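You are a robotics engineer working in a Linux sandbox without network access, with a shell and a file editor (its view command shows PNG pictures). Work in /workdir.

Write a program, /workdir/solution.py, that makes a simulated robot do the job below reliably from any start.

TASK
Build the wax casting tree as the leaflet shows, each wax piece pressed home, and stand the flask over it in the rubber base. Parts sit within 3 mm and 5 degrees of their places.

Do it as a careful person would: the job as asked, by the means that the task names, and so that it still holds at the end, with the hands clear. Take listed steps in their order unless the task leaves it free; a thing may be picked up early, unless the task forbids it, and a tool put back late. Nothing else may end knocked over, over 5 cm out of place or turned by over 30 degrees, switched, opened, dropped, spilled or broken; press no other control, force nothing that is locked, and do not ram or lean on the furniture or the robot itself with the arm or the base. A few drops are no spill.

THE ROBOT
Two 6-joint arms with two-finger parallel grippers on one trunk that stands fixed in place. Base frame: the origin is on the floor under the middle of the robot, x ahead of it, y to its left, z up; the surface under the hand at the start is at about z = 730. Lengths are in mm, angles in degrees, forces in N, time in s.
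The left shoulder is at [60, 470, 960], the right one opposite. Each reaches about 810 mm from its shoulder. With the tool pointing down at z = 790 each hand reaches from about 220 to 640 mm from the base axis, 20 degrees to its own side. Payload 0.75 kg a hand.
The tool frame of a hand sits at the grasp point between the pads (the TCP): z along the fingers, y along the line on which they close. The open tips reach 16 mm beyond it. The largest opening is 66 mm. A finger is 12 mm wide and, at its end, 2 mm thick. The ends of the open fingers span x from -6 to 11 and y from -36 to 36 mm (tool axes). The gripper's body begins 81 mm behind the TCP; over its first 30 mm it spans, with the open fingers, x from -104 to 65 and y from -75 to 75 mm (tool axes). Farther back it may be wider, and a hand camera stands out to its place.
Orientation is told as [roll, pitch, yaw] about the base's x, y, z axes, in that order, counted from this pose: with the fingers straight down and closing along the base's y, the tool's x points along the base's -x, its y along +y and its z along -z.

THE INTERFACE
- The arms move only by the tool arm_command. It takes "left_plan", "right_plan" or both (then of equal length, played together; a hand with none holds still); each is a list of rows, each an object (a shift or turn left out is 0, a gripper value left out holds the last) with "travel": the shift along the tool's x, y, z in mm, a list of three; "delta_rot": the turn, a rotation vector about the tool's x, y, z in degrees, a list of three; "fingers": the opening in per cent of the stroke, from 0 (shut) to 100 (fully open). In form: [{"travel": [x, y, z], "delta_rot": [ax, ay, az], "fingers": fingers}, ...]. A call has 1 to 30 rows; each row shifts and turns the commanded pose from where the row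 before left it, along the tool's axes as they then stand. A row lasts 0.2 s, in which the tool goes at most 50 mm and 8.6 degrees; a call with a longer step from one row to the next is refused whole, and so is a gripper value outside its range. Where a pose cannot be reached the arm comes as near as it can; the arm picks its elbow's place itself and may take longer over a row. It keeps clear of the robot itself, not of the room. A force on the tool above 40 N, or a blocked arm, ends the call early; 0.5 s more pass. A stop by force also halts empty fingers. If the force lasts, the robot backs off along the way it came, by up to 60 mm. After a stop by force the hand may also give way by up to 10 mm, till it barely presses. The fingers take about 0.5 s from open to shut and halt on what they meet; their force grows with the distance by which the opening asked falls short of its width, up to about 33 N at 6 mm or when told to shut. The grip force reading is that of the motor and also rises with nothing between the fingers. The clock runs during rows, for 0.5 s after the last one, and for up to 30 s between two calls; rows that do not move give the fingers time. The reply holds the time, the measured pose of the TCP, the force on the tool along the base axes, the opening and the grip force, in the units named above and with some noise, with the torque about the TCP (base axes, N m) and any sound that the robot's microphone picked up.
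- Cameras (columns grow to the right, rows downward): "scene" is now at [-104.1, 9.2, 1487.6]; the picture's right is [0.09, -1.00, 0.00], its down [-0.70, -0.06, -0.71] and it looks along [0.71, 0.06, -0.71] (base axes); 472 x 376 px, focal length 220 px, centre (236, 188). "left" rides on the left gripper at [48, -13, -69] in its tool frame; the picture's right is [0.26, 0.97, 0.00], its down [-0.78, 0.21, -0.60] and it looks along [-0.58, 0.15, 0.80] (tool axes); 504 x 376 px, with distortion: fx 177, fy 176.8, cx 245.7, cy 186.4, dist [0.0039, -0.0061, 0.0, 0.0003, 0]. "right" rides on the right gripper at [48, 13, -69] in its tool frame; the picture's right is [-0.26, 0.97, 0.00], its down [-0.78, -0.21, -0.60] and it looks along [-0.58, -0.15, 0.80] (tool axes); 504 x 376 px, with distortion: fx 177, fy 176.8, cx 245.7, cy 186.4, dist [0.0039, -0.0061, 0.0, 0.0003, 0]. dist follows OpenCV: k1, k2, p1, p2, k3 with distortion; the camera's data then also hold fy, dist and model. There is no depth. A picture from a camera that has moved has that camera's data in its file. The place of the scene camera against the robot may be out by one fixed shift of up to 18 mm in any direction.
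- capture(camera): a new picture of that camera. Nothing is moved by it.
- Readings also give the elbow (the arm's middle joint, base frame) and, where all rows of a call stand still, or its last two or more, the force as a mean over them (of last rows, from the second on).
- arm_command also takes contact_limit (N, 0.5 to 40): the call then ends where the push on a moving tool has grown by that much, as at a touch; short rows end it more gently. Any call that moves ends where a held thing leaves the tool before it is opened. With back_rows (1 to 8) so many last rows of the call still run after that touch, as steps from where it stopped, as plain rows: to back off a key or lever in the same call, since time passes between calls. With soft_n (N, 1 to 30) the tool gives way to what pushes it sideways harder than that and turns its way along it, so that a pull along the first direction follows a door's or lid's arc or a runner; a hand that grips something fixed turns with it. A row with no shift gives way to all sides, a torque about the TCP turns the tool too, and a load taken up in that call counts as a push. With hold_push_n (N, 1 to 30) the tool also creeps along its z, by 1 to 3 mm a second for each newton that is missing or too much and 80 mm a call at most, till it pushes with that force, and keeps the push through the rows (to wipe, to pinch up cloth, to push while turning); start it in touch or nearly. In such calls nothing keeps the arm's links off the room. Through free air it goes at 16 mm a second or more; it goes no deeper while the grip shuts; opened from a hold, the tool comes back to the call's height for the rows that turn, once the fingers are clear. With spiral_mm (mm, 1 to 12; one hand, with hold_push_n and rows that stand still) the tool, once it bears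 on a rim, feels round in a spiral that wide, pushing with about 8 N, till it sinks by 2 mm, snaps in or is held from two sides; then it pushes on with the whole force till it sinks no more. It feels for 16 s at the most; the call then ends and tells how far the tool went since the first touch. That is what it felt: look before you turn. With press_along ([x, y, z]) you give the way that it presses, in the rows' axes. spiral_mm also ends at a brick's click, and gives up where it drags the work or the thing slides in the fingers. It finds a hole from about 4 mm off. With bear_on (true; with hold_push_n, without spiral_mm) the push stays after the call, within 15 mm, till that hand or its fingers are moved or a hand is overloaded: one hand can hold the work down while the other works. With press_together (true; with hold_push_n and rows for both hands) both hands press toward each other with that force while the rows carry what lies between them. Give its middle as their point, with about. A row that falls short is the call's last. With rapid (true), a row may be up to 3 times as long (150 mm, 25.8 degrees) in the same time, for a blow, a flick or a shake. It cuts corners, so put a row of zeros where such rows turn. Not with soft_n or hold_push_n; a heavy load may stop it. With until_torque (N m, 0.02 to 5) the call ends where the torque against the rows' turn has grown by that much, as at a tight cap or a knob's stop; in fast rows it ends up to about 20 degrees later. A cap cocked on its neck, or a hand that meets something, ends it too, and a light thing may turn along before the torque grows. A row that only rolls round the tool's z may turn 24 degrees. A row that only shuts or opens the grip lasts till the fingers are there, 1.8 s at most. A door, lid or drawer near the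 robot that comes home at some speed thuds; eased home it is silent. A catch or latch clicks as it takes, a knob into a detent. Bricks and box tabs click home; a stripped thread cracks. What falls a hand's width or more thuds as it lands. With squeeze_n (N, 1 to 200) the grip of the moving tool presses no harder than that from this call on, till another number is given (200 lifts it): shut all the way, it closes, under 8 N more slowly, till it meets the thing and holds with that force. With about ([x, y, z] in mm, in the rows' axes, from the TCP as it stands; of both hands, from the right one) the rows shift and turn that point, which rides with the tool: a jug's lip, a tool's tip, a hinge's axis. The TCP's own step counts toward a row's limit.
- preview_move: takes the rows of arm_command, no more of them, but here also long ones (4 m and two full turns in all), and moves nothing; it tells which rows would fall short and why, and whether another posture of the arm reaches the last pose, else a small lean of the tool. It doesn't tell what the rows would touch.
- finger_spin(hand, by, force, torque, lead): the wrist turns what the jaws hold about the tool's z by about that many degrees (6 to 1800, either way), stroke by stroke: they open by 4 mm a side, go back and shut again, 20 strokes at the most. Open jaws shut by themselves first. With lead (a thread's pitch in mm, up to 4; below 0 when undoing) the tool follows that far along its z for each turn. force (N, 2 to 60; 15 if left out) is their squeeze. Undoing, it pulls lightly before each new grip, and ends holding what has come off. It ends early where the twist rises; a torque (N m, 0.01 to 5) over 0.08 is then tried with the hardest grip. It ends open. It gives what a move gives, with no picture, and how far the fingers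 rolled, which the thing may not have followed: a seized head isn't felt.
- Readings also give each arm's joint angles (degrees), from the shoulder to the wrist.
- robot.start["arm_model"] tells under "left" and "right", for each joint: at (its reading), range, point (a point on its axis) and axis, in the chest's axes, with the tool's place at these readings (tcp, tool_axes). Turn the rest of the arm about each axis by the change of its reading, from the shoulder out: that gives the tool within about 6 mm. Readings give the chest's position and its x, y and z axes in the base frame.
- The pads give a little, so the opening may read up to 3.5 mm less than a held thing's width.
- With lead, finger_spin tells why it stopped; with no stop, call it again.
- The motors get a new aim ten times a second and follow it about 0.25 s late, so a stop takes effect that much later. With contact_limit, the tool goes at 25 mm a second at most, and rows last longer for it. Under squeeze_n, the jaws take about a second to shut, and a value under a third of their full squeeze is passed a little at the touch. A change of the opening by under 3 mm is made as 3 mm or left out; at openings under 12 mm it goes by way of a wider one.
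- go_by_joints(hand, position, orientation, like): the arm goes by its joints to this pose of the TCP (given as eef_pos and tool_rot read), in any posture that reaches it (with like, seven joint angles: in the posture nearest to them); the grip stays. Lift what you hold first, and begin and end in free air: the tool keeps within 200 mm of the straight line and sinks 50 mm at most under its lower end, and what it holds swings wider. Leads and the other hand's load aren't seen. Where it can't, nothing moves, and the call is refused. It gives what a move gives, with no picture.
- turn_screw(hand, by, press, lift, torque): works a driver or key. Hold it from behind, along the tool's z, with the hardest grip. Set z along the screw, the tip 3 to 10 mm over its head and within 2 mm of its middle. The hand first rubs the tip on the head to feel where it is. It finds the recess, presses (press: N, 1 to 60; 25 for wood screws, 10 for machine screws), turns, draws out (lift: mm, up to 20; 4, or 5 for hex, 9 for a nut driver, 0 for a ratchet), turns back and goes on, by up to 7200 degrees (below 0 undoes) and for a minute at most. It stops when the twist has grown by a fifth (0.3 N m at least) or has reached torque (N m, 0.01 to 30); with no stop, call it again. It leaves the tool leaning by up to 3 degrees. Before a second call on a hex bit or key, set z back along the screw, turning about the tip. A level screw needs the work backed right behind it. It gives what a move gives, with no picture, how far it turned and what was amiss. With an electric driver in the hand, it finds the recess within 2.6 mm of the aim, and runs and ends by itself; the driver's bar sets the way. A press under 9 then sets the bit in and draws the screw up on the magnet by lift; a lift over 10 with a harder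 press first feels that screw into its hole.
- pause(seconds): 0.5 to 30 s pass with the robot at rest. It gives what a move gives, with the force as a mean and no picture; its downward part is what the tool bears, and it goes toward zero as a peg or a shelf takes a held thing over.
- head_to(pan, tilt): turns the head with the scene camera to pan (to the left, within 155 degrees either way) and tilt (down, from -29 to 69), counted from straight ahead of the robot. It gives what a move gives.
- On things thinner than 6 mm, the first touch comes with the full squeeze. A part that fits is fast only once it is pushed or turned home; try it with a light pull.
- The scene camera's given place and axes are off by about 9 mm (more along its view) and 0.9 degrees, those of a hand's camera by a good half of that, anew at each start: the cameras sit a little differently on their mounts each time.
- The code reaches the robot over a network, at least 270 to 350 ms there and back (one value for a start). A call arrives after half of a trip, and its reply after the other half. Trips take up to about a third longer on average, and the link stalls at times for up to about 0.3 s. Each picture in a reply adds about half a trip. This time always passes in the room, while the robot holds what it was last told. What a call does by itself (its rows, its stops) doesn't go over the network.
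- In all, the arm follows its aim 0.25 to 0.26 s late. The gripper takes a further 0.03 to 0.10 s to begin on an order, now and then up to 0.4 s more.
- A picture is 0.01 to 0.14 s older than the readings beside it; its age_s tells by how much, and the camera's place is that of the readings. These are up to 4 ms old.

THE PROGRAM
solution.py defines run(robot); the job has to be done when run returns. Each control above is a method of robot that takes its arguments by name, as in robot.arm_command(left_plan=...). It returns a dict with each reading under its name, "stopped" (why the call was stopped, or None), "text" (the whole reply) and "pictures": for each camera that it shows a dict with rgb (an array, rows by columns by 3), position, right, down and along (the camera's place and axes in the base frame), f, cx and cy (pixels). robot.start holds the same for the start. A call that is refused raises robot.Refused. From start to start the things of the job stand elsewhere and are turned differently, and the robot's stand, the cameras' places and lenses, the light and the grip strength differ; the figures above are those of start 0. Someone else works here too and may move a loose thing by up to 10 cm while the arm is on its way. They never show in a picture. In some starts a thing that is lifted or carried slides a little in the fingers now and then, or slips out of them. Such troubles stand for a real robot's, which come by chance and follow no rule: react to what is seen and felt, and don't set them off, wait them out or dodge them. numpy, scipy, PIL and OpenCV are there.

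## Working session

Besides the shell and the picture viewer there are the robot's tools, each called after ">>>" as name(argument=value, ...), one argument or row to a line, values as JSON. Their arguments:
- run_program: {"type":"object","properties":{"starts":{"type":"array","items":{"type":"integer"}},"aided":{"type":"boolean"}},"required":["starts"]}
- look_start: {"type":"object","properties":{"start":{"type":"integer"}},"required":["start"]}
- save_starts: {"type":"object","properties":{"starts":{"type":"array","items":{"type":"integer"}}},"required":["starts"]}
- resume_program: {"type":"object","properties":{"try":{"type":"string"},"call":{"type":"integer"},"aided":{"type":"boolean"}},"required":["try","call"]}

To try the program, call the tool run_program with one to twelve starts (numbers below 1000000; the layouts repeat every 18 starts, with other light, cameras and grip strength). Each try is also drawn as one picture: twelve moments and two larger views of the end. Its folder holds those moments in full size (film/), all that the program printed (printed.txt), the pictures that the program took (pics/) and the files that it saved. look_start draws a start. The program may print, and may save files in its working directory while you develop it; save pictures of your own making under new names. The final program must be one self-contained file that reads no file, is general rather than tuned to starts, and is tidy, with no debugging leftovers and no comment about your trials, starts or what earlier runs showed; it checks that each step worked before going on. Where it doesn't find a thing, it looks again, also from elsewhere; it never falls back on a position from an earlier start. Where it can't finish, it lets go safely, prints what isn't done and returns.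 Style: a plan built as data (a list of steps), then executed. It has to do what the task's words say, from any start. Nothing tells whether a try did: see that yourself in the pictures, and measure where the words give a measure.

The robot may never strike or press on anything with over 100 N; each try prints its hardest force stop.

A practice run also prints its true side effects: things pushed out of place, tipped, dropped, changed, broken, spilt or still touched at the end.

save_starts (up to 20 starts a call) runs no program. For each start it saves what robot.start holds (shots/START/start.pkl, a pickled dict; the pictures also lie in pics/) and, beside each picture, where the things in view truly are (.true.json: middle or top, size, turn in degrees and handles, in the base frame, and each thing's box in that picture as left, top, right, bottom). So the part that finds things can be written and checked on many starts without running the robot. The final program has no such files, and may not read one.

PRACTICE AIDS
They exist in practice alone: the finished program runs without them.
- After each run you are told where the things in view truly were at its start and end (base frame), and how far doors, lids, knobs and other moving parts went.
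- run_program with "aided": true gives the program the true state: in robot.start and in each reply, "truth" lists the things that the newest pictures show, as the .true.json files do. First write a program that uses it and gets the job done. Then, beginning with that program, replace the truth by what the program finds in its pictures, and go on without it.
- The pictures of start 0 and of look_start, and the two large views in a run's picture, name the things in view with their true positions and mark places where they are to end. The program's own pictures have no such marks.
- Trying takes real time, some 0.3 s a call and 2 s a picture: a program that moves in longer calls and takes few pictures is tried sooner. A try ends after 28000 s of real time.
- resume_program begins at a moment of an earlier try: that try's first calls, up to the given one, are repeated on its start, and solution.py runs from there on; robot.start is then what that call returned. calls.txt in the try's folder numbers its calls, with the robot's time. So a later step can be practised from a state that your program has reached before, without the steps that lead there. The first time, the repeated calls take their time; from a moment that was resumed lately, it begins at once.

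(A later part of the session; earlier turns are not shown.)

>>> run_program(
  starts=[126,127,128,130,131,132,133,134,137,138,140,142],
  aided=false,
)

```text
start 126: the program ran to its end; ended at 1054 s after 456 calls; force stops 0; side effects: none; picture: runs/042_start126/film.png
truly, at the start (base frame, mm): steel casting flask middle [488.0, -87.0, 809.0], turned 91.0 degrees; red wax tier middle [367.0, 65.0, 762.0], turned -173.0 degrees; green wax tier middle [566.0, 19.0, 766.0], turned 56.0 degrees; beeswax ring middle [360.0, 360.0, 762.0], turned -90.0 degrees; beeswax ring middle [360.0, 310.0, 762.0], turned -90.0 degrees; beeswax ring middle [360.0, 260.0, 762.0], turned -90.0 degrees; beeswax ring middle [360.0, 210.0, 762.0], turned -90.0 degrees; beeswax leaf middle [450.0, 360.0, 765.0], turned -90.0 degrees; beeswax leaf middle [450.0, 310.0, 765.0], turned -90.0 degrees; beeswax leaf middle [450.0, 260.0, 765.0], turned -90.0 degrees; beeswax leaf middle [450.0, 210.0, 765.0], turned -90.0 degrees; beeswax fan middle [540.0, 260.0, 764.0], turned -90.0 degrees; rubber sprue base middle [470.0, 70.0, 750.0], turned -90.0 degrees; casting kit board middle [450.0, 70.0, 741.0], turned -90.0 degrees; striped cloth middle [465.0, 563.0, 757.0], its own corners [[564.0, 611.0, 748.0], [596.0, 566.0, 744.0], [375.0, 445.0, 730.0], [369.0, 614.0, 730.0]], 29% lying open
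truly, at the end (base frame, mm): steel casting flask middle [469.0, 71.0, 817.0], turned 47.0 degrees; red wax tier middle [470.0, 71.0, 774.0], turned -179.0 degrees; green wax tier middle [470.0, 71.0, 814.0], turned 1.0 degrees; beeswax leaf middle [453.0, 53.0, 840.0], turned -89.0 degrees; beeswax leaf middle [487.0, 89.0, 840.0], turned -89.0 degrees; beeswax leaf middle [452.0, 88.0, 840.0], turned -90.0 degrees; striped cloth middle [465.0, 563.0, 757.0], its own corners [[564.0, 611.0, 748.0], [596.0, 566.0, 744.0], [375.0, 445.0, 730.0], [369.0, 614.0, 730.0]], 29% lying open
Done: find the board.
Done: find the tiers and the flask.
  ! call 54 None ['heard: snap']
Done: press the red tier into the base.
Done: bring the cups within reach.
  ! call 85 None ['heard: snap']
  ! call 115 None ['heard: snap']
  ! call 148 None ['heard: snap']
  ! call 179 None ['heard: snap']
Done: press the rings into the red cups.
  ! call 187 None ['left hand out of reach, approached as far as the arm can: row 6 (row 6: the arm would meet the other arm; short by 6.0 mm and 0.0 degrees)']
Trying again: the left arm was stopped.
  ! call 192 None ['left hand out of reach, approached as far as the arm can: row 6 (row 6: the arm would meet the other arm; short by 5.0 mm and 0.0 degrees)']
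Trying again: the left arm was stopped.
  ! call 239 None ['heard: snap']
Done: press the green tier into the red one.
  ! call 273 None ['heard: snap']
  ! call 304 None ['heard: snap']
  ! call 335 None ['heard: snap']
  ! call 367 None ['heard: snap']
Done: press the leaves into the green cups.
  ! call 401 None ['heard: snap']
Done: press the fan into the top.
Done: leave the tree square to the board.
Done: stand the flask in the base.
Done: take the hands clear.

start 127: the program ran to its end; ended at 1091 s after 466 calls; force stops 0; side effects: none; picture: runs/042_start127/film.png
truly, at the start (base frame, mm): steel casting flask middle [462.0, -238.0, 809.0], turned 41.0 degrees; red wax tier middle [290.0, -183.0, 760.0], turned 120.0 degrees; green wax tier middle [369.0, -350.0, 766.0], turned 89.0 degrees; beeswax ring middle [310.0, 210.0, 762.0], turned -90.0 degrees; beeswax ring middle [310.0, 160.0, 762.0], turned -90.0 degrees; beeswax ring middle [310.0, 110.0, 762.0], turned -90.0 degrees; beeswax ring middle [310.0, 60.0, 762.0], turned -90.0 degrees; beeswax leaf middle [400.0, 210.0, 765.0], turned -90.0 degrees; beeswax leaf middle [400.0, 160.0, 765.0], turned -90.0 degrees; beeswax leaf middle [400.0, 110.0, 765.0], turned -90.0 degrees; beeswax leaf middle [400.0, 60.0, 765.0], turned -90.0 degrees; beeswax fan middle [490.0, 110.0, 764.0], turned -90.0 degrees; rubber sprue base middle [420.0, -80.0, 750.0], turned -90.0 degrees; casting kit board middle [400.0, -80.0, 741.0], turned -90.0 degrees; casting tree leaflet middle [681.0, -134.0, 863.0], turned -90.0 degrees
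truly, at the end (base frame, mm): steel casting flask middle [420.0, -82.0, 817.0], turned 104.0 degrees; red wax tier middle [421.0, -81.0, 774.0], turned 88.0 degrees; green wax tier middle [421.0, -81.0, 814.0], turned -2.0 degrees; beeswax ring middle [448.0, -82.0, 790.0], turned -91.0 degrees; beeswax ring middle [394.0, -80.0, 790.0], turned -91.0 degrees; beeswax ring middle [422.0, -54.0, 790.0], turned -91.0 degrees; beeswax leaf middle [403.0, -98.0, 840.0], turned -93.0 degrees; beeswax leaf middle [439.0, -64.0, 840.0], turned -92.0 degrees; beeswax leaf middle [404.0, -63.0, 840.0], turned -93.0 degrees; striped cloth middle [415.0, 413.0, 757.0], its own corners [[514.0, 461.0, 748.0], [546.0, 416.0, 744.0], [325.0, 295.0, 730.0], [319.0, 464.0, 730.0]], 29% lying open; cloth box middle [350.0, 765.0, 755.0], turned -90.0 degrees; cedar lid middle [597.0, 765.0, 748.0], turned -90.0 degrees; casting tree leaflet middle [681.0, -134.0, 863.0], turned -90.0 degrees
Done: find the board.
Done: find the tiers and the flask.
  ! call 65 None ['heard: snap']
Done: press the red tier into the base.
Done: bring the cups within reach.
  ! call 106 None ['heard: snap']
  ! call 143 None ['heard: snap']
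  ! call 176 None ['heard: snap']
  ! call 206 None ['heard: snap']
Done: press the rings into the red cups.
  ! call 241 None ['heard: snap']
Done: press the green tier into the red one.
  ! call 274 None ['heard: snap']
  ! call 309 None ['heard: snap']
  ! call 341 None ['heard: snap']
  ! call 377 None ['heard: snap']
Done: press the leaves into the green cups.
  ! call 411 None ['heard: snap']
Done: press the fan into the top.
Done: leave the tree square to the board.
Done: stand the flask in the base.
Done: take the hands clear.

start 128: the program ran to its end; ended at 1010 s after 432 calls; force stops 0; side effects: none; picture: runs/042_start128/film.png
truly, at the start (base frame, mm): steel casting flask middle [416.0, -229.0, 809.0], turned 153.0 degrees; red wax tier middle [309.0, -81.0, 762.0], turned 108.0 degrees; green wax tier middle [528.0, -273.0, 766.0], turned -54.0 degrees; beeswax ring middle [310.0, 260.0, 762.0], turned -90.0 degrees; beeswax ring middle [310.0, 210.0, 762.0], turned -90.0 degrees; beeswax ring middle [310.0, 160.0, 762.0], turned -90.0 degrees; beeswax ring middle [310.0, 110.0, 762.0], turned -90.0 degrees; beeswax leaf middle [400.0, 260.0, 765.0], turned -90.0 degrees; beeswax leaf middle [400.0, 210.0, 765.0], turned -90.0 degrees; beeswax leaf middle [400.0, 160.0, 765.0], turned -90.0 degrees; beeswax leaf middle [400.0, 110.0, 765.0], turned -90.0 degrees; beeswax fan middle [490.0, 160.0, 764.0], turned -90.0 degrees; rubber sprue base middle [420.0, -30.0, 750.0], turned -90.0 degrees; casting kit board middle [400.0, -30.0, 741.0], turned -90.0 degrees; striped cloth middle [415.0, 463.0, 757.0], its own corners [[514.0, 511.0, 748.0], [546.0, 466.0, 744.0], [325.0, 345.0, 730.0], [319.0, 514.0, 730.0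]], 29% lying open; casting tree leaflet middle [675.0, -137.0, 863.0], turned -90.0 degrees
truly, at the end (base frame, mm): steel casting flask middle [420.0, -31.0, 817.0], turned 15.0 degrees; red wax tier middle [420.0, -30.0, 774.0], turned 0.0 degrees; green wax tier middle [420.0, -30.0, 814.0], turned 0.0 degrees; beeswax ring middle [393.0, -30.0, 790.0], turned -89.0 degrees; beeswax ring middle [420.0, -3.0, 790.0], turned -89.0 degrees; beeswax leaf middle [402.0, -48.0, 840.0], turned -88.0 degrees; beeswax leaf middle [438.0, -48.0, 840.0], turned -91.0 degrees; beeswax leaf middle [438.0, -13.0, 840.0], turned -90.0 degrees; beeswax leaf middle [402.0, -12.0, 840.0], turned -90.0 degrees; beeswax fan middle [420.0, -30.0, 852.0], turned -89.0 degrees; striped cloth middle [415.0, 463.0, 757.0], its own corners [[514.0, 511.0, 748.0], [546.0, 466.0, 744.0], [325.0, 345.0, 730.0], [319.0, 514.0, 730.0]], 29% lying open; casting tree leaflet middle [675.0, -137.0, 863.0], turned -90.0 degrees; cloth box middle [350.0, 815.0, 755.0], turned -90.0 degrees
Done: find the board.
Done: find the tiers and the flask.
  ! call 66 None ['heard: snap']
Done: press the red tier into the base.
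Done: bring the cups within reach.
  ! call 96 None ['heard: snap']
  ! call 125 None ['heard: snap']
  ! call 155 None ['heard: snap']
  ! call 192 None ['heard: snap']
Done: press the rings into the red cups.
  ! call 227 None ['heard: snap']
Done: press the green tier into the red one.
  ! call 257 None ['heard: snap']
  ! call 288 None ['heard: snap']
  ! call 317 None ['heard: snap']
  ! call 349 None ['heard: snap']
Done: press the leaves into the green cups.
  ! call 378 None ['heard: snap']
Done: press the fan into the top.
Done: leave the tree square to the board.
Done: stand the flask in the base.
Done: take the hands clear.

start 130: the program ran to its end; ended at 1282 s after 584 calls; force stops 0; side effects: none; picture: runs/042_start130/film.png
truly, at the start (base frame, mm): steel casting flask middle [346.0, -171.0, 809.0], turned 38.0 degrees; red wax tier middle [566.0, -475.0, 762.0], turned 86.0 degrees; green wax tier middle [570.0, -324.0, 766.0], turned 179.0 degrees; beeswax ring middle [410.0, 110.0, 762.0], turned -90.0 degrees; beeswax ring middle [410.0, 60.0, 762.0], turned -90.0 degrees; beeswax ring middle [410.0, 10.0, 762.0], turned -90.0 degrees; beeswax ring middle [410.0, -40.0, 762.0], turned -90.0 degrees; beeswax leaf middle [500.0, 110.0, 765.0], turned -90.0 degrees; beeswax leaf middle [500.0, 60.0, 765.0], turned -90.0 degrees; beeswax leaf middle [500.0, 10.0, 765.0], turned -90.0 degrees; beeswax leaf middle [500.0, -40.0, 765.0], turned -90.0 degrees; beeswax fan middle [590.0, 10.0, 764.0], turned -90.0 degrees; rubber sprue base middle [520.0, -180.0, 750.0], turned -90.0 degrees; casting kit board middle [500.0, -180.0, 741.0], turned -90.0 degrees; striped cloth middle [515.0, 313.0, 757.0], its own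 corners [[614.0, 361.0, 748.0], [646.0, 316.0, 744.0], [425.0, 195.0, 730.0], [419.0, 364.0, 730.0]], 29% lying open; casting tree leaflet middle [776.0, -190.0, 863.0], turned -90.0 degrees
truly, at the end (base frame, mm): steel casting flask middle [521.0, -178.0, 817.0], turned -44.0 degrees; red wax tier middle [521.0, -179.0, 774.0], turned 91.0 degrees; green wax tier middle [521.0, -179.0, 814.0], turned -179.0 degrees; beeswax ring middle [522.0, -206.0, 790.0], turned -89.0 degrees; beeswax ring middle [494.0, -180.0, 790.0], turned -89.0 degrees; beeswax ring middle [521.0, -152.0, 790.0], turned -89.0 degrees; beeswax leaf middle [503.0, -162.0, 840.0], turned -88.0 degrees; beeswax leaf middle [539.0, -161.0, 840.0], turned -90.0 degrees; striped cloth middle [515.0, 313.0, 757.0], its own corners [[614.0, 361.0, 748.0], [646.0, 316.0, 744.0], [425.0, 195.0, 730.0], [419.0, 364.0, 730.0]], 29% lying open; cloth box middle [450.0, 665.0, 755.0], turned -90.0 degrees; rubber sprue base middle [521.0, -179.0, 750.0], turned -89.0 degrees; cedar lid middle [697.0, 665.0, 748.0], turned -90.0 degrees; casting kit board middle [500.0, -180.0, 741.0], turned -90.0 degrees
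Done: find the board.
Done: find the tiers and the flask.
  ! call 62 None ['heard: snap']
Done: press the red tier into the base.
Done: bring the cups within reach.
  ! call 116 None ['heard: snap']
  ! call 151 None ['heard: snap']
  ! call 184 None ['heard: snap']
  ! call 228 None ['heard: snap']
Done: press the rings into the red cups.
  ! call 261 None ['heard: snap']
Done: press the green tier into the red one.
  ! call 303 None ['heard: snap']
  ! call 342 None ['heard: snap']
  ! call 407 None ['heard: snap']
  ! call 471 None ['heard: snap']
Done: press the leaves into the green cups.
  ! call 478 None ["left hand out of reach, approached as far as the arm can: row 5 (row 5: the arm can't take that pose from this posture; short by 4.0 mm and 0.0 degrees)"]
  ! call 508 None ['heard: snap']
Done: press the fan into the top.
Done: leave the tree square to the board.
Done: stand the flask in the base.
Done: take the hands clear.

start 131: the program ran to its end; ended at 1184 s after 521 calls; force stops 0; side effects: none; picture: runs/042_start131/film.png
truly, at the start (base frame, mm): steel casting flask middle [481.0, -229.0, 809.0], turned 105.0 degrees; red wax tier middle [390.0, -190.0, 759.0], turned 90.0 degrees; green wax tier middle [298.0, 14.0, 766.0], turned 86.0 degrees; beeswax ring middle [360.0, 360.0, 762.0], turned -90.0 degrees; beeswax ring middle [360.0, 310.0, 762.0], turned -90.0 degrees; beeswax ring middle [360.0, 260.0, 762.0], turned -90.0 degrees; beeswax ring middle [360.0, 210.0, 762.0], turned -90.0 degrees; beeswax leaf middle [450.0, 360.0, 765.0], turned -90.0 degrees; beeswax leaf middle [450.0, 310.0, 765.0], turned -90.0 degrees; beeswax leaf middle [450.0, 260.0, 765.0], turned -90.0 degrees; beeswax leaf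 middle [450.0, 210.0, 765.0], turned -90.0 degrees; beeswax fan middle [540.0, 260.0, 764.0], turned -90.0 degrees; rubber sprue base middle [470.0, 70.0, 750.0], turned -90.0 degrees; casting kit board middle [450.0, 70.0, 741.0], turned -90.0 degrees; striped cloth middle [465.0, 563.0, 757.0], its own corners [[564.0, 611.0, 748.0], [596.0, 566.0, 744.0], [375.0, 445.0, 730.0], [369.0, 614.0, 730.0]], 29% lying open
truly, at the end (base frame, mm): steel casting flask middle [472.0, 69.0, 817.0], turned 43.0 degrees; red wax tier middle [471.0, 70.0, 774.0], turned 180.0 degrees; green wax tier middle [471.0, 70.0, 814.0], turned -179.0 degrees; beeswax ring middle [444.0, 70.0, 790.0], turned -89.0 degrees; beeswax ring middle [471.0, 97.0, 790.0], turned -88.0 degrees; beeswax leaf middle [454.0, 52.0, 840.0], turned -90.0 degrees; beeswax leaf middle [489.0, 53.0, 840.0], turned -91.0 degrees; beeswax leaf middle [489.0, 88.0, 840.0], turned -90.0 degrees; beeswax leaf middle [453.0, 88.0, 840.0], turned -90.0 degrees; striped cloth middle [465.0, 563.0, 757.0], its own corners [[564.0, 611.0, 748.0], [596.0, 566.0, 744.0], [375.0, 445.0, 730.0], [369.0, 614.0, 730.0]], 29% lying open
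Done: find the board.
Done: find the tiers and the flask.
  ! call 110 None ['heard: snap']
Done: press the red tier into the base.
Done: bring the cups within reach.
  ! call 160 None ['heard: snap']
  ! call 185 None ['heard: snap']
  ! call 229 None ['heard: snap']
  ! call 262 None ['heard: snap']
Done: press the rings into the red cups.
  ! call 297 None ['heard: snap']
Done: press the green tier into the red one.
  ! call 327 None ['heard: snap']
  ! call 356 None ['heard: snap']
  ! call 384 None ['heard: snap']
  ! call 414 None ['heard: snap']
Done: press the leaves into the green cups.
  ! call 447 None ['heard: snap']
Done: press the fan into the top.
Done: leave the tree square to the board.
Done: stand the flask in the base.
Done: take the hands clear.

start 132: the program ran to its end; ended at 1284 s after 583 calls; force stops 0; side effects: none; picture: runs/042_start132/film.png
truly, at the start (base frame, mm): steel casting flask middle [609.0, -260.0, 809.0], turned -171.0 degrees; red wax tier middle [601.0, -111.0, 762.0], turned 17.0 degrees; green wax tier middle [442.0, 68.0, 766.0], turned 78.0 degrees; beeswax ring middle [460.0, 310.0, 762.0], turned -90.0 degrees; beeswax ring middle [460.0, 260.0, 762.0], turned -90.0 degrees; beeswax ring middle [460.0, 210.0, 762.0], turned -90.0 degrees; beeswax ring middle [460.0, 160.0, 762.0], turned -90.0 degrees; beeswax leaf middle [550.0, 310.0, 765.0], turned -90.0 degrees; beeswax leaf middle [550.0, 260.0, 765.0], turned -90.0 degrees; beeswax leaf middle [550.0, 210.0, 765.0], turned -90.0 degrees; beeswax leaf middle [550.0, 160.0, 765.0], turned -90.0 degrees; beeswax fan middle [640.0, 210.0, 764.0], turned -90.0 degrees; casting kit board middle [550.0, 20.0, 741.0], turned -90.0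 degrees; rubber sprue base middle [570.0, 20.0, 750.0], turned -90.0 degrees
truly, at the end (base frame, mm): steel casting flask middle [572.0, 20.0, 817.0], turned -119.0 degrees; red wax tier middle [571.0, 20.0, 774.0], turned 90.0 degrees; green wax tier middle [571.0, 20.0, 814.0], turned 0.0 degrees; beeswax ring middle [571.0, -7.0, 790.0], turned -90.0 degrees; beeswax ring middle [598.0, 20.0, 790.0], turned -90.0 degrees; beeswax ring middle [571.0, 47.0, 790.0], turned -89.0 degrees; beeswax leaf middle [553.0, 38.0, 840.0], turned -92.0 degrees; beeswax fan middle [571.0, 20.0, 852.0], turned -91.0 degrees; striped cloth middle [565.0, 513.0, 757.0], its own corners [[664.0, 561.0, 748.0], [696.0, 516.0, 744.0], [475.0, 395.0, 730.0], [469.0, 564.0, 730.0]], 29% lying open
Done: find the board.
Done: find the tiers and the flask.
  ! call 69 None ['heard: snap']
Done: press the red tier into the base.
Done: bring the cups within reach.
  ! call 121 None ['heard: snap']
  ! call 151 None ['heard: snap']
  ! call 182 None ['heard: snap']
  ! call 211 None ['heard: snap']
Done: press the rings into the red cups.
  ! call 252 None ['heard: snap']
Done: press the green tier into the red one.
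  ! call 293 None ['heard: snap']
  ! call 326 None ['heard: snap']
  ! call 358 None ['heard: snap']
  ! call 395 None ['heard: snap']
Done: press the leaves into the green cups.
  ! call 488 None ['heard: snap']
Done: press the fan into the top.
Done: leave the tree square to the board.
Done: stand the flask in the base.
Done: take the hands clear.

start 133: the program ran to its end; ended at 1191 s after 522 calls; force stops 0; side effects: none; picture: runs/042_start133/film.png
truly, at the start (base frame, mm): steel casting flask middle [567.0, -290.0, 809.0], turned -180.0 degrees; red wax tier middle [396.0, -246.0, 762.0], turned -170.0 degrees; green wax tier middle [408.0, -15.0, 766.0], turned -52.0 degrees; beeswax ring middle [460.0, 260.0, 762.0], turned -90.0 degrees; beeswax ring middle [460.0, 210.0, 762.0], turned -90.0 degrees; beeswax ring middle [460.0, 160.0, 762.0], turned -90.0 degrees; beeswax ring middle [460.0, 110.0, 762.0], turned -90.0 degrees; beeswax leaf middle [550.0, 260.0, 765.0], turned -90.0 degrees; beeswax leaf middle [550.0, 210.0, 765.0], turned -90.0 degrees; beeswax leaf middle [550.0, 160.0, 765.0], turned -90.0 degrees; beeswax leaf middle [550.0, 110.0, 765.0], turned -90.0 degrees; beeswax fan middle [640.0, 160.0, 764.0], turned -90.0 degrees; rubber sprue base middle [570.0, -30.0, 750.0], turned -90.0 degrees; casting kit board middle [550.0, -30.0, 741.0], turned -90.0 degrees; striped cloth middle [565.0, 463.0, 757.0], its own corners [[664.0, 511.0, 748.0], [696.0, 466.0, 744.0], [475.0, 345.0, 730.0], [469.0, 514.0, 730.0]], 29% lying open
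truly, at the end (base frame, mm): steel casting flask middle [570.0, -30.0, 817.0], turned -119.0 degrees; red wax tier middle [570.0, -30.0, 774.0], turned -91.0 degrees; green wax tier middle [570.0, -30.0, 814.0], turned 178.0 degrees; beeswax ring middle [569.0, -57.0, 790.0], turned -90.0 degrees; beeswax ring middle [597.0, -30.0, 790.0], turned -91.0 degrees; beeswax ring middle [543.0, -29.0, 790.0], turned -91.0 degrees; beeswax ring middle [570.0, -3.0, 790.0], turned -90.0 degrees; beeswax leaf middle [552.0, -47.0, 840.0], turned -94.0 degrees; beeswax leaf middle [588.0, -12.0, 840.0], turned -93.0 degrees; beeswax leaf middle [553.0, -11.0, 840.0], turned -94.0 degrees; striped cloth middle [565.0, 463.0, 757.0], its own corners [[664.0, 511.0, 748.0], [696.0, 466.0, 744.0], [475.0, 345.0, 730.0], [469.0, 514.0, 730.0]], 29% lying open; cloth box middle [500.0, 815.0, 755.0], turned -90.0 degrees
Done: find the board.
Done: find the tiers and the flask.
  ! call 60 None ['heard: snap']
Done: press the red tier into the base.
Done: bring the cups within reach.
  ! call 107 None ['heard: snap']
  ! call 139 None ['heard: snap']
  ! call 168 None ['heard: snap']
  ! call 204 None ['heard: snap']
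Done: press the rings into the red cups.
  ! call 245 None ['heard: snap']
Done: press the green tier into the red one.
  ! call 279 None ['heard: snap']
  ! call 312 None ['heard: snap']
  ! call 341 None ['heard: snap']
  ! call 377 None ['heard: snap']
Done: press the leaves into the green cups.
  ! call 443 None ['heard: snap']
Done: press the fan into the top.
Done: leave the tree square to the board.
Done: stand the flask in the base.
Done: take the hands clear.

start 134: the program ran to its end; ended at 1150 s after 487 calls; force stops 0; side effects: none; picture: runs/042_start134/film.png
truly, at the start (base frame, mm): steel casting flask middle [479.0, -251.0, 809.0], turned -164.0 degrees; red wax tier middle [314.0, -204.0, 762.0], turned -125.0 degrees; green wax tier middle [297.0, -40.0, 766.0], turned 145.0 degrees; beeswax ring middle [360.0, 260.0, 762.0], turned -90.0 degrees; beeswax ring middle [360.0, 210.0, 762.0], turned -90.0 degrees; beeswax ring middle [360.0, 160.0, 762.0], turned -90.0 degrees; beeswax ring middle [360.0, 110.0, 762.0], turned -90.0 degrees; beeswax leaf middle [450.0, 260.0, 765.0], turned -90.0 degrees; beeswax leaf middle [450.0, 210.0, 765.0], turned -90.0 degrees; beeswax leaf middle [450.0, 160.0, 765.0], turned -90.0 degrees; beeswax leaf middle [450.0, 110.0, 765.0], turned -90.0 degrees; beeswax fan middle [540.0, 160.0, 764.0], turned -90.0 degrees; casting kit board middle [450.0, -30.0, 741.0], turned -90.0 degrees; rubber sprue base middle [470.0, -30.0, 750.0], turned -90.0 degrees; striped cloth middle [465.0, 463.0, 757.0], its own corners [[564.0, 511.0, 748.0], [596.0, 466.0, 744.0], [375.0, 345.0, 730.0], [369.0, 514.0, 730.0]], 29% lying open; casting tree leaflet middle [728.0, 11.0, 863.0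], turned -89.0 degrees
truly, at the end (base frame, mm): steel casting flask middle [469.0, -31.0, 817.0], turned -104.0 degrees; red wax tier middle [470.0, -30.0, 774.0], turned 0.0 degrees; green wax tier middle [470.0, -30.0, 814.0], turned 90.0 degrees; beeswax ring middle [443.0, -30.0, 790.0], turned -89.0 degrees; beeswax ring middle [470.0, -3.0, 790.0], turned -90.0 degrees; beeswax leaf middle [452.0, -12.0, 840.0], turned -92.0 degrees; striped cloth middle [465.0, 463.0, 757.0], its own corners [[564.0, 511.0, 748.0], [596.0, 466.0, 744.0], [375.0, 345.0, 730.0], [369.0, 514.0, 730.0]], 29% lying open; cloth box middle [400.0, 815.0, 755.0], turned -90.0 degrees
Done: find the board.
Done: find the tiers and the flask.
  ! call 61 None ['heard: snap']
Done: press the red tier into the base.
Done: bring the cups within reach.
  ! call 94 None ['heard: snap']
  ! call 142 None ['heard: snap']
  ! call 178 None ['heard: snap']
  ! call 204 None ['heard: snap']
Done: press the rings into the red cups.
  ! call 240 None ['heard: snap']
Done: press the green tier into the red one.
  ! call 277 None ['heard: snap']
  ! call 313 None ['heard: snap']
  ! call 350 None ['heard: snap']
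  ! call 379 None ['heard: snap']
Done: press the leaves into the green cups.
  ! call 415 None ['heard: snap']
Done: press the fan into the top.
Done: leave the tree square to the board.
Done: stand the flask in the base.
Done: take the hands clear.

start 137: the program ran to its end; ended at 1431 s after 593 calls; force stops 0; side effects: none; picture: runs/042_start137/film.png
truly, at the start (base frame, mm): steel casting flask middle [362.0, -111.0, 809.0], turned 10.0 degrees; red wax tier middle [474.0, -420.0, 762.0], turned 52.0 degrees; green wax tier middle [581.0, -365.0, 766.0], turned -1.0 degrees; beeswax ring middle [410.0, 160.0, 762.0], turned -90.0 degrees; beeswax ring middle [410.0, 110.0, 762.0], turned -90.0 degrees; beeswax ring middle [410.0, 60.0, 762.0], turned -90.0 degrees; beeswax ring middle [410.0, 10.0, 762.0], turned -90.0 degrees; beeswax leaf middle [500.0, 160.0, 765.0], turned -90.0 degrees; beeswax leaf middle [500.0, 110.0, 765.0], turned -90.0 degrees; beeswax leaf middle [500.0, 60.0, 765.0], turned -90.0 degrees; beeswax leaf middle [500.0, 10.0, 765.0], turned -90.0 degrees; beeswax fan middle [590.0, 60.0, 764.0], turned -90.0 degrees; casting kit board middle [500.0, -130.0, 741.0], turned -90.0 degrees; rubber sprue base middle [520.0, -130.0, 750.0], turned -90.0 degrees; striped cloth middle [515.0, 363.0, 757.0], its own corners [[614.0, 411.0, 748.0], [646.0, 366.0, 744.0], [425.0, 245.0, 730.0], [419.0, 414.0, 730.0]], 29% lying open
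truly, at the end (base frame, mm): steel casting flask middle [520.0, -129.0, 817.0], turned 89.0 degrees; red wax tier middle [521.0, -130.0, 774.0], turned -180.0 degrees; green wax tier middle [521.0, -130.0, 814.0], turned -180.0 degrees; beeswax ring middle [521.0, -157.0, 790.0], turned -88.0 degrees; beeswax ring middle [494.0, -130.0, 790.0], turned -89.0 degrees; beeswax ring middle [548.0, -130.0, 790.0], turned -90.0 degrees; beeswax ring middle [521.0, -103.0, 790.0], turned -91.0 degrees; beeswax leaf middle [503.0, -147.0, 840.0], turned -88.0 degrees; beeswax leaf middle [503.0, -112.0, 840.0], turned -88.0 degrees; beeswax leaf middle [539.0, -112.0, 840.0], turned -89.0 degrees; striped cloth middle [515.0, 363.0, 757.0], its own corners [[614.0, 411.0, 748.0], [646.0, 366.0, 744.0], [425.0, 245.0, 730.0], [419.0, 414.0, 730.0]], 29% lying open; cloth box middle [450.0, 715.0, 755.0], turned -90.0 degrees; rubber sprue base middle [521.0, -130.0, 750.0], turned -89.0 degrees; cedar lid middle [697.0, 715.0, 748.0], turned -90.0 degrees; casting kit board middle [500.0, -130.0, 741.0], turned -90.0 degrees
Done: find the board.
Done: find the tiers and the flask.
  ! call 62 None ['heard: snap']
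Done: press the red tier into the base.
Done: bring the cups within reach.
  ! call 121 None ['heard: snap']
  ! call 162 None ['heard: snap']
  ! call 197 None ['heard: snap']
  ! call 230 None ['heard: snap']
Done: press the rings into the red cups.
  ! call 264 None ['heard: snap']
Done: press the green tier into the red one.
  ! call 297 None ['heard: snap']
  ! call 339 None ['heard: snap']
  ! call 397 None ['heard: snap']
  ! call 459 None ['heard: snap']
Done: press the leaves into the green cups.
  ! call 522 None ['heard: snap']
Done: press the fan into the top.
Done: leave the tree square to the board.
Done: stand the flask in the base.
Done: take the hands clear.

start 138: the program ran to its end; ended at 1040 s after 451 calls; force stops 0; side effects: none; picture: runs/042_start138/film.png
truly, at the start (base frame, mm): steel casting flask middle [464.0, -207.0, 809.0], turned 14.0 degrees; red wax tier middle [333.0, -1.0, 762.0], turned -168.0 degrees; green wax tier middle [451.0, -351.0, 766.0], turned -56.0 degrees; beeswax ring middle [360.0, 260.0, 762.0], turned -90.0 degrees; beeswax ring middle [360.0, 210.0, 762.0], turned -90.0 degrees; beeswax ring middle [360.0, 160.0, 762.0], turned -90.0 degrees; beeswax ring middle [360.0, 110.0, 762.0], turned -90.0 degrees; beeswax leaf middle [450.0, 260.0, 765.0], turned -90.0 degrees; beeswax leaf middle [450.0, 210.0, 765.0], turned -90.0 degrees; beeswax leaf middle [450.0, 160.0, 765.0], turned -90.0 degrees; beeswax leaf middle [450.0, 110.0, 765.0], turned -90.0 degrees; beeswax fan middle [540.0, 160.0, 764.0], turned -90.0 degrees; rubber sprue base middle [470.0, -30.0, 750.0], turned -90.0 degrees; casting kit board middle [450.0, -30.0, 741.0], turned -90.0 degrees; striped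 cloth middle [465.0, 463.0, 757.0], its own corners [[564.0, 511.0, 748.0], [596.0, 466.0, 744.0], [375.0, 345.0, 730.0], [369.0, 514.0, 730.0]], 29% lying open; casting tree leaflet middle [728.0, -30.0, 863.0], turned -90.0 degrees
truly, at the end (base frame, mm): steel casting flask middle [470.0, -30.0, 817.0], turned 77.0 degrees; red wax tier middle [470.0, -29.0, 774.0], turned -88.0 degrees; green wax tier middle [470.0, -29.0, 814.0], turned -178.0 degrees; beeswax ring middle [471.0, -56.0, 790.0], turned -88.0 degrees; beeswax ring middle [443.0, -30.0, 790.0], turned -88.0 degrees; beeswax ring middle [469.0, -2.0, 790.0], turned -89.0 degrees; beeswax leaf middle [453.0, -48.0, 840.0], turned -89.0 degrees; beeswax leaf middle [452.0, -12.0, 840.0], turned -88.0 degrees; striped cloth middle [465.0, 463.0, 757.0], its own corners [[564.0, 511.0, 748.0], [596.0, 466.0, 744.0], [375.0, 345.0, 730.0], [369.0, 514.0, 730.0]], 29% lying open; cloth box middle [400.0, 815.0, 755.0], turned -90.0 degrees
Done: find the board.
Done: find the tiers and the flask.
  ! call 63 None ['heard: snap']
Done: press the red tier into the base.
Done: bring the cups within reach.
  ! call 98 None ['heard: snap']
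  ! call 134 None ['heard: snap']
  ! call 169 None ['heard: snap']
  ! call 200 None ['heard: snap']
Done: press the rings into the red cups.
  ! call 235 None ['heard: snap']
Done: press the green tier into the red one.
  ! call 269 None ['heard: snap']
  ! call 300 None ['heard: snap']
  ! call 330 None ['heard: snap']
  ! call 366 None ['heard: snap']
Done: press the leaves into the green cups.
  ! call 396 None ['heard: snap']
Done: press the fan into the top.
Done: leave the tree square to the board.
Done: stand the flask in the base.
Done: take the hands clear.

start 140: the program ran to its end; ended at 1062 s after 453 calls; force stops 0; side effects: none; picture: runs/042_start140/film.png
truly, at the start (base frame, mm): steel casting flask middle [489.0, -310.0, 809.0], turned 134.0 degrees; red wax tier middle [299.0, -233.0, 762.0], turned -68.0 degrees; green wax tier middle [304.0, -41.0, 766.0], turned 33.0 degrees; beeswax ring middle [310.0, 210.0, 762.0], turned -90.0 degrees; beeswax ring middle [310.0, 160.0, 762.0], turned -90.0 degrees; beeswax ring middle [310.0, 110.0, 762.0], turned -90.0 degrees; beeswax leaf middle [400.0, 260.0, 765.0], turned -90.0 degrees; beeswax leaf middle [400.0, 210.0, 765.0], turned -90.0 degrees; beeswax leaf middle [400.0, 160.0, 765.0], turned -90.0 degrees; beeswax leaf middle [400.0, 110.0, 765.0], turned -90.0 degrees; beeswax fan middle [490.0, 160.0, 764.0], turned -90.0 degrees; rubber sprue base middle [420.0, -30.0, 750.0], turned -90.0 degrees; casting kit board middle [400.0, -30.0, 741.0], turned -90.0 degrees; striped cloth middle [415.0, 463.0, 757.0], its own corners [[514.0, 511.0, 748.0], [546.0, 466.0, 744.0], [325.0, 345.0, 730.0], [319.0, 514.0, 730.0]], 29% lying open; casting tree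 leaflet middle [675.0, -45.0, 863.0], turned -90.0 degrees
truly, at the end (base frame, mm): steel casting flask middle [420.0, -31.0, 817.0], turned 134.0 degrees; red wax tier middle [420.0, -30.0, 774.0], turned -1.0 degrees; green wax tier middle [420.0, -30.0, 814.0], turned 89.0 degrees; beeswax ring middle [420.0, -57.0, 790.0], turned -90.0 degrees; beeswax ring middle [393.0, -29.0, 790.0], turned -91.0 degrees; beeswax ring middle [420.0, -3.0, 790.0], turned -90.0 degrees; beeswax leaf middle [437.0, -48.0, 840.0], turned -92.0 degrees; beeswax leaf middle [438.0, -12.0, 840.0], turned -91.0 degrees; beeswax leaf middle [402.0, -12.0, 840.0], turned -91.0 degrees; striped cloth middle [415.0, 463.0, 757.0], its own corners [[514.0, 511.0, 748.0], [546.0, 466.0, 744.0], [325.0, 345.0, 730.0], [319.0, 514.0, 730.0]], 29% lying open; cloth box middle [350.0, 815.0, 755.0], turned -90.0 degrees; cedar lid middle [597.0, 815.0, 748.0], turned -90.0 degrees
Done: find the board.
Done: find the tiers and the flask.
  ! call 62 None ['heard: snap']
Done: press the red tier into the base.
Done: bring the cups within reach.
  ! call 93 None ['heard: snap']
  ! call 124 None ['heard: snap']
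  ! call 154 None ['heard: snap']
  ! call 186 None ['heard: snap']
Done: press the rings into the red cups.
  ! call 221 None ['heard: snap']
Done: press the green tier into the red one.
  ! call 253 None ['heard: snap']
  ! call 284 None ['heard: snap']
  ! call 315 None ['heard: snap']
  ! call 350 None ['heard: snap']
Done: press the leaves into the green cups.
  ! call 382 None ['heard: snap']
Done: press the fan into the top.
Done: leave the tree square to the board.
Done: stand the flask in the base.
Done: take the hands clear.

start 142: the program ran to its end; ended at 202 s after 70 calls; force stops 0; side effects: none; picture: runs/042_start142/film.png
truly, at the start (base frame, mm): steel casting flask middle [459.0, -365.0, 809.0], turned 127.0 degrees; red wax tier middle [572.0, -43.0, 762.0], turned -169.0 degrees; green wax tier middle [334.0, -364.0, 766.0], turned -116.0 degrees; beeswax ring middle [360.0, 210.0, 762.0], turned -90.0 degrees; beeswax ring middle [360.0, 160.0, 762.0], turned -90.0 degrees; beeswax ring middle [360.0, 110.0, 762.0], turned -90.0 degrees; beeswax ring middle [360.0, 60.0, 762.0], turned -90.0 degrees; beeswax leaf middle [450.0, 210.0, 765.0], turned -90.0 degrees; beeswax leaf middle [450.0, 160.0, 765.0], turned -90.0 degrees; beeswax leaf middle [450.0, 110.0, 765.0], turned -90.0 degrees; beeswax leaf middle [450.0, 60.0, 765.0], turned -90.0 degrees; beeswax fan middle [540.0, 110.0, 764.0], turned -90.0 degrees; rubber sprue base middle [470.0, -80.0, 750.0], turned -90.0 degrees; casting kit board middle [450.0, -80.0, 741.0], turned -90.0 degrees; casting tree leaflet middle [732.0, -94.0, 863.0], turned -91.0 degrees
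truly, at the end (base frame, mm): steel casting flask middle [459.0, -365.0, 809.0], turned 127.0 degrees; red wax tier middle [471.0, -81.0, 774.0], turned -90.0 degrees; green wax tier middle [334.0, -364.0, 766.0], turned -116.0 degrees; striped cloth middle [465.0, 413.0, 757.0], its own corners [[564.0, 461.0, 748.0], [596.0, 416.0, 744.0], [375.0, 295.0, 730.0], [369.0, 464.0, 730.0]], 29% lying open; cloth box middle [400.0, 765.0, 755.0], turned -90.0 degrees; cedar lid middle [647.0, 765.0, 748.0], turned -90.0 degrees
Done: find the board.
Done: find the tiers and the flask.
  ! call 61 None ['heard: snap']
Done: press the red tier into the base.
Giving up: the left arm finds no free way. Not done: bring the cups within reach; press the rings into the red cups; press the green tier into the red one; press the leaves into the green cups; press the fan into the top; leave the tree square to the board; stand the flask in the base; take the hands clear.
```

```bash
cd /workdir; tail -22 runs/042_start142/trace.txt | cut -c1-260; echo; grep -B10 -A14 -m1 TROUBLE runs/042_start126/trace.txt | cut -c1-260; sed -n 110,180p src/g_motion.py; sed -n 1,62p src/j_handle.py
```

```text
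[32 100s] === step 2 press the red tier into the base cpu 19
[32 100s] STASH
[32 100s] PICK right red at [101.8  37.6  -0.4] tilt 35 askew 0 to [ 0.  0. 13.]    cpu 19
[34 108s]   confirm red sup 0.66/343 moved [ 0.1 -0.3  0.3  0.2 -0.3 -0.1]
[36 112s]   confirm red sup 0.69/389 moved [-0.1 -0.4  0.4 -0.   0.1 -0. ]
[38 115s]   confirm red sup 0.81/330 moved [ 0.1 -0.1  0.  -0.  -0.1 -0. ]
[39 118s]  shut: off [-0.1  0.2  0.2 -0.1  0.2 -0.4] gap 12.4 F [-1. -1.  1.]
[41 121s]   study 1 sup 0.83/301 f1.00 at [  35.6 -102.2    7.6   -0.2    0.1  -79.5] sd [0.36 0.42 0.39] slip [-0.1 -0.1  0.1 -0.1 -0.8  0. ]
[41 121s]  held: gap 12.4 slip [-0.1 -0.1  0.1 -0.1 -0.8  0. ] F [ 3.  3. -2.]
[44 140s]   observer True [-183.  -34.   55.] own [ 34. -90. 118.]
[46 140s]   study 11 sup 0.63/296 f1.00 at [ 0.7 -3.  35.8 -0.9  0.   0.1] sd [0.18 0.19 0.16] slip [-0.1 -0.  -0.4 -0.5 -0.2 -0.1]
[49 145s]   study 11 sup 0.67/301 f1.00 at [ 0.2  0.1 16.9  0.8 -0.2  0.6] sd [0.15 0.15 0.13] slip [-0.2 -0.1 -0.5  0.1 -0.7  0.3]
[53 152s]   lower True (-0.7 0.6|15.4|4) (-0.2 0.5|12.5|3) (-0.4 -0.3|10.8|3) (0.3 -0.5|8.1|4)
[55 160s]   enter None 4~: (0.5 -1.2|8.2|-2) 4~: (-1.0 -1.0|0.9|4) []
[58 161s]   study 11 sup 0.54/291 f1.00 at [-0.6 -0.6  1.1 -0.1  0.   2.4] sd [0.17 0.17 0.13] slip [-0.3 -0.  -0.3 -0.5 -0.3  2.2]
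[61 168s]   push 8: (0.3 0.0|1.1|4) 12: (0.0 -0.2|0.9|10) 16: (-0.5 -0.1|-0.0|19) ['snap']
[65 175s]   confirm red sup 0.58/359 moved [0.4 0.1 0.3 0.4 0.1 0.6]
[65 175s]  released red at [0.  0.2 0.3 0.4 0.1 0.3] sup 0.58/359 base [ 0.5 -0.7 -0.1 -0.1 -0.   0.2]
[65 175s] STASH
[65 175s] === step 3 bring the cups within reach cpu 25
[65 175s] STASH
[67 186s]   TROUBLE the left arm finds no free way

[172 418s]   lower True (0.6 0.5|12.9|4) (-0.5 0.3|9.6|4) (0.3 0.6|9.2|4) (-0.4 0.2|8.1|3)
[173 422s]   enter None 4~: (-0.1 1.0|1.1|6) []
[176 424s]   study 11 sup 0.80/67 f0.89 at [-0.1 -0.2  1.1 -0.7  0.2 -0.3] sd [0.21 0.29 0.11] slip [ 0.4  0.2 -0.3  0.7 -2.4 -1.1]
[179 431s]   push 8: (0.9 0.8|0.4|7) 12: (0.8 0.8|0.4|12) 16: (0.8 0.6|-0.5|18) ['snap']
[183 438s]   confirm ring sup 0.84/133 moved [-0.1 -0.1  0.1 -0.   0.   1.5]
[183 438s]  released ring at [-0.1 -0.1  0.1 -0.   0.   1. ] sup 0.84/133 base [-0.1  0.5 -0.1  0.   0.2 -0.8]
[183 438s] STASH
[183 438s] === step 5 press the green tier into the red one cpu 56
[183 438s] PICK left green at [ 96.2 -51.3  -0.5] tilt 35 askew 0 to [ 0.   0.  36.5]    cpu 57
[186 448s]   confirm green sup 0.71/267 moved [ 0. -0. -0. -0. -0. -0.]
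[187 451s]   TROUBLE the left arm was stopped
[189 456s] PICK left green at [ 96.2 -51.3  -0.5] tilt 35 askew 0 to [ 0.   0.  36.5]    cpu 57
[191 458s]   confirm green sup 0.73/331 moved [ 0.  0.  0. -0. -0. -0.]
[192 461s]   TROUBLE the left arm was stopped
[202 496s]  inspect green [110. -50.  13.] True [ 96.3 -50.8  -1.   -0.2  -0.2 -34.3] world [568.7  20.9 766.9] sup 0.73/361
[202 496s] PICK left green at [ 96.3 -50.8  -1. ] tilt 35 askew 0 to [ 0.   0.  36.5]    cpu 61
[204 503s]   confirm green sup 0.73/322 moved [-0.2 -0.5  0.6 -0.2  0.3 -0. ]
[206 507s]   confirm green sup 0.78/460 moved [-0.1 -0.1  0.2 -0.   0.1 -0. ]
[208 510s]   confirm green sup 0.82/433 moved [-0.  -0.1  0.  -0.   0.  -0. ]
[212 517s]  shut: off [ 0.3 -0.5  0.8 -0.3 -0.1 -0. ] gap 11.2 F [-14.  14.   2.]
[214 521s]   study 1 sup 0.83/369 f1.00 at [ 49.1  95.4 -29.8   0.2   0.9  56.5] sd [0.31 0.31 0.28] slip [ 0.3  0.1  0.2  0.6  0.1 -0.3]
[214 521s]  held: gap 11.2 slip [ 0.3  0.1  0.2  0.6  0.1 -0.3] F [-7.  6. -1.]
[217 538s]   observer True [-169.  -64.   77.] own [-12.  70. 123.]
[219 538s]   study 11 sup 0.82/371 f1.00 at [-1.8 -2.4 35.4 -0.1  0.  -0.2] sd [0.15 0.15 0.15] slip [ 0.1  0.   0.2  0.3  0.  -0.5]
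[222 543s]   study 11 sup 0.80/374 f1.00 at [-1.7 -4.4 14.4 -0.9  0.4 -0.1] sd [0.14 0.13 0.12] slip [ 0.   0.   0.2  0.3  0.1 -0.5]
            with contextlib.suppress(Trouble):
                park(world, other)
        else:
            break
    raise Trouble(f"the {arm.name} arm finds no free way")


def park(world, arm, priority=False):
    if not is_parked(arm):
        travel(world, arm, PARKED, speed=45, priority=priority)


def clear_hands(world):
    for arm in world.arms:
        park(world, arm, priority=True)


def vantages(world, arm, points, eyes, floor):
    """Postures, turned by chance, that put the camera at the eyes with the points in view beside the hand."""
    rng, count, (x, y, _) = world.rng, len(eyes), (points.mean(0) - eyes).T
    yaws = np.arctan2(y, x) / DEG + rng.uniform(-55, 55, count)
    angles = np.c_[yaws, -rng.uniform(-5, 70, count), rng.normal(0, 10, count)]
    poses = np.tile(np.eye(4), (count, 1, 1))
    poses[:, :3, :3] = Rotation.from_euler("ZYX", angles, degrees=True).as_matrix() @ TOOL_DOWN
    poses[:, :3, 3] = eyes - poses[:, :3, :3] @ arm.camera.T[:3, 3]
    postures = arm.angles_for(poses)
    rays = unit(points - eyes[:, None]) @ poses[:, :3, :3]
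    seen = rays @ arm.camera.T[:3, :3]
    good = (np.abs(seen[..., :2]) < seen[..., 2:] * [1.1, 0.85]).all((1, 2)) & ~np.isnan(postures[:, 0])
    good = np.flatnonzero(good & (np.minimum(poses[:, 2, 3], eyes[:, 2]) > floor))
    hand = arm.covers + [arm.housing]
    for margin in (0.12 * EX, -0.12 * EX, 0.12 * EY, -0.12 * EY):
        sights = unit(rays[good] + margin).reshape(-1, 3)
        hits = first_hits(hand, [part.T for part in hand], arm.camera.T[:3, 3], sights)[1]
        good = good[(hits == ROOM).reshape(len(good), len(points)).all(1)]
    return postures[good], eyes[good]


def watch(world, arm, points, distances, cost, floor=0, ignored=()):
    """Takes an arm to the best place from which its camera has a clear view; tells if there is one.

    The cost is a function of the camera's positions, and floor is the least height of the hand.
    """
    rng, count = world.rng, 3000
    away = Rotation.from_euler("ZY", rng.uniform((-180, -75), (180, -5), (count, 2)), degrees=True).apply(EX)
    eyes = points.mean(0) + away * rng.uniform(*distances, (count, 1))
    scene = [body for body in world.scene() if body not in arm.parts and body not in ignored]
    poses = [body.world() for body in scene]
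    for point in points:
        eyes = eyes[first_hits(scene, poses, point, unit(eyes - point))[0] > np.linalg.norm(eyes - point, axis=1)]
    if not len(eyes):
        return False
    eyes = eyes[np.argsort(cost(eyes))[(rng.random(15000) ** 2 * len(eyes)).astype(int)]]
    postures, eyes = vantages(world, arm, points, eyes, max(floor, world.board.position[2]) + 25)
    effort = np.abs(postures - arm.q).max(1) + 5 * np.maximum(np.abs(postures[:, 3]) - 90, 0)
    postures = postures[np.argsort(cost(eyes) + 0.001 * effort)]
    room = Room(world, arm, arm.gap, floor=floor)
    ranks = np.unique((np.linspace(0, 1, 700, endpoint=False) ** 2 * len(postures)).astype(int))[:len(postures)]
    free = (posture for stray, need, tried in ((STRAY / 2, 17, ranks[:len(ranks) // 2]), (0, 12, ranks))
            for posture in postures[tried] if room.leeway(posture, stray) > 0 and room.at(posture, 18) > need)
    for posture in itertools.islice(free, 3):
        try:
            travel(world, arm, posture, floor=floor)
            return True
        except Trouble:
            continue
    return False


# ------------------------------------------------------------------------------------ handling

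SLIDES = box(range(-7, 8), range(-7, 8), range(-42, 43, 3))
SLIDE_POSES = np.array([shift(x, 0, z) @ spin(angle, EY) for x, z, angle in SLIDES])
# The flask's way into the rim: height over its seat, tilt and sideways shift of its foot.
FLASK_WAY = np.array([(145, 0, 0), (120, 0, 0), (95, 0, 0), (70, 0, 0), (48, 0, 0),
                      (34, 5, -3), (22, 5, -4.5), (9.5, 5, -4.5), (8, 5, 7), (5, 0, 4)])


def settle(arm, goal, point, tolerance):
    """Nudges a point of the hand to where it would be with the tool at the goal."""
    for _ in range(5):
        now = carry(arm.tool.world(), point)
        error = carry(goal, point) - now
        if arm.force[2] > 12:
            raise Trouble(f"the {arm.name} hand has come down on something")
        if np.linalg.norm(error) < tolerance:
            return
        arm.nudge(now, error, np.ones(3))


def confirm(world, arm, body):
    """Makes sure that a thing stands where it is believed to be, or nearly."""
    view = arm.view()
    if not world.fit(view, arm, [body]) and body.samples:
        body.loosen(spread((3, 3, 1), (4, 4, 8)), shift(*body.shape.middle))
        if not world.fit(view, arm, [body]):
            raise Lost(body)


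def reach_for(world, arm, body, grip):
    """Brings the open fingers down round a thing, checking on the way that it is still there."""
    goal = lambda rise: raised(body.world() @ grip.take, rise)
    far = arm.angles_for(np.array([goal(rise) for rise in (70, 55, 40, HOVER)]))
    room = Room(world, arm, grip.opening, alone=True)
    travel(world, arm, next((q for q in far if room.at(q) > 10), arm.exact(goal(HOVER))), grip.opening)
    if Room(world, arm, grip.opening, spare=[body]).at(arm.exact(goal(0))) < 1:
        park(world, world.other(arm))
    last, pinch = 2 * grip.low, carry(inverse(grip.hold), grip.frame[:3, 3])
    if body.name in LOOSE:
        confirm(world, arm, body)
    else:
        world.fit(arm.view(), arm)
    try:
        for rise, step in ((18, 10), (last, 4)):
            arm.slide(goal(rise), step)
            confirm(world, arm, body)
        settle(arm, goal(last), pinch, 1.0)
    except Trouble:
        withdraw(arm, grip.opening)
        raise
    if grip.low:
        arm.press(goal(-1), carry(goal(0), pinch), 2)


def shut_on(arm, body, grip):
    arm.grip(0, rest=5)
    if abs(arm.gap - grip.width) > 1.5 + 0.1 * grip.width:
        withdraw(arm, grip.opening)
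        raise Lost(body)
```

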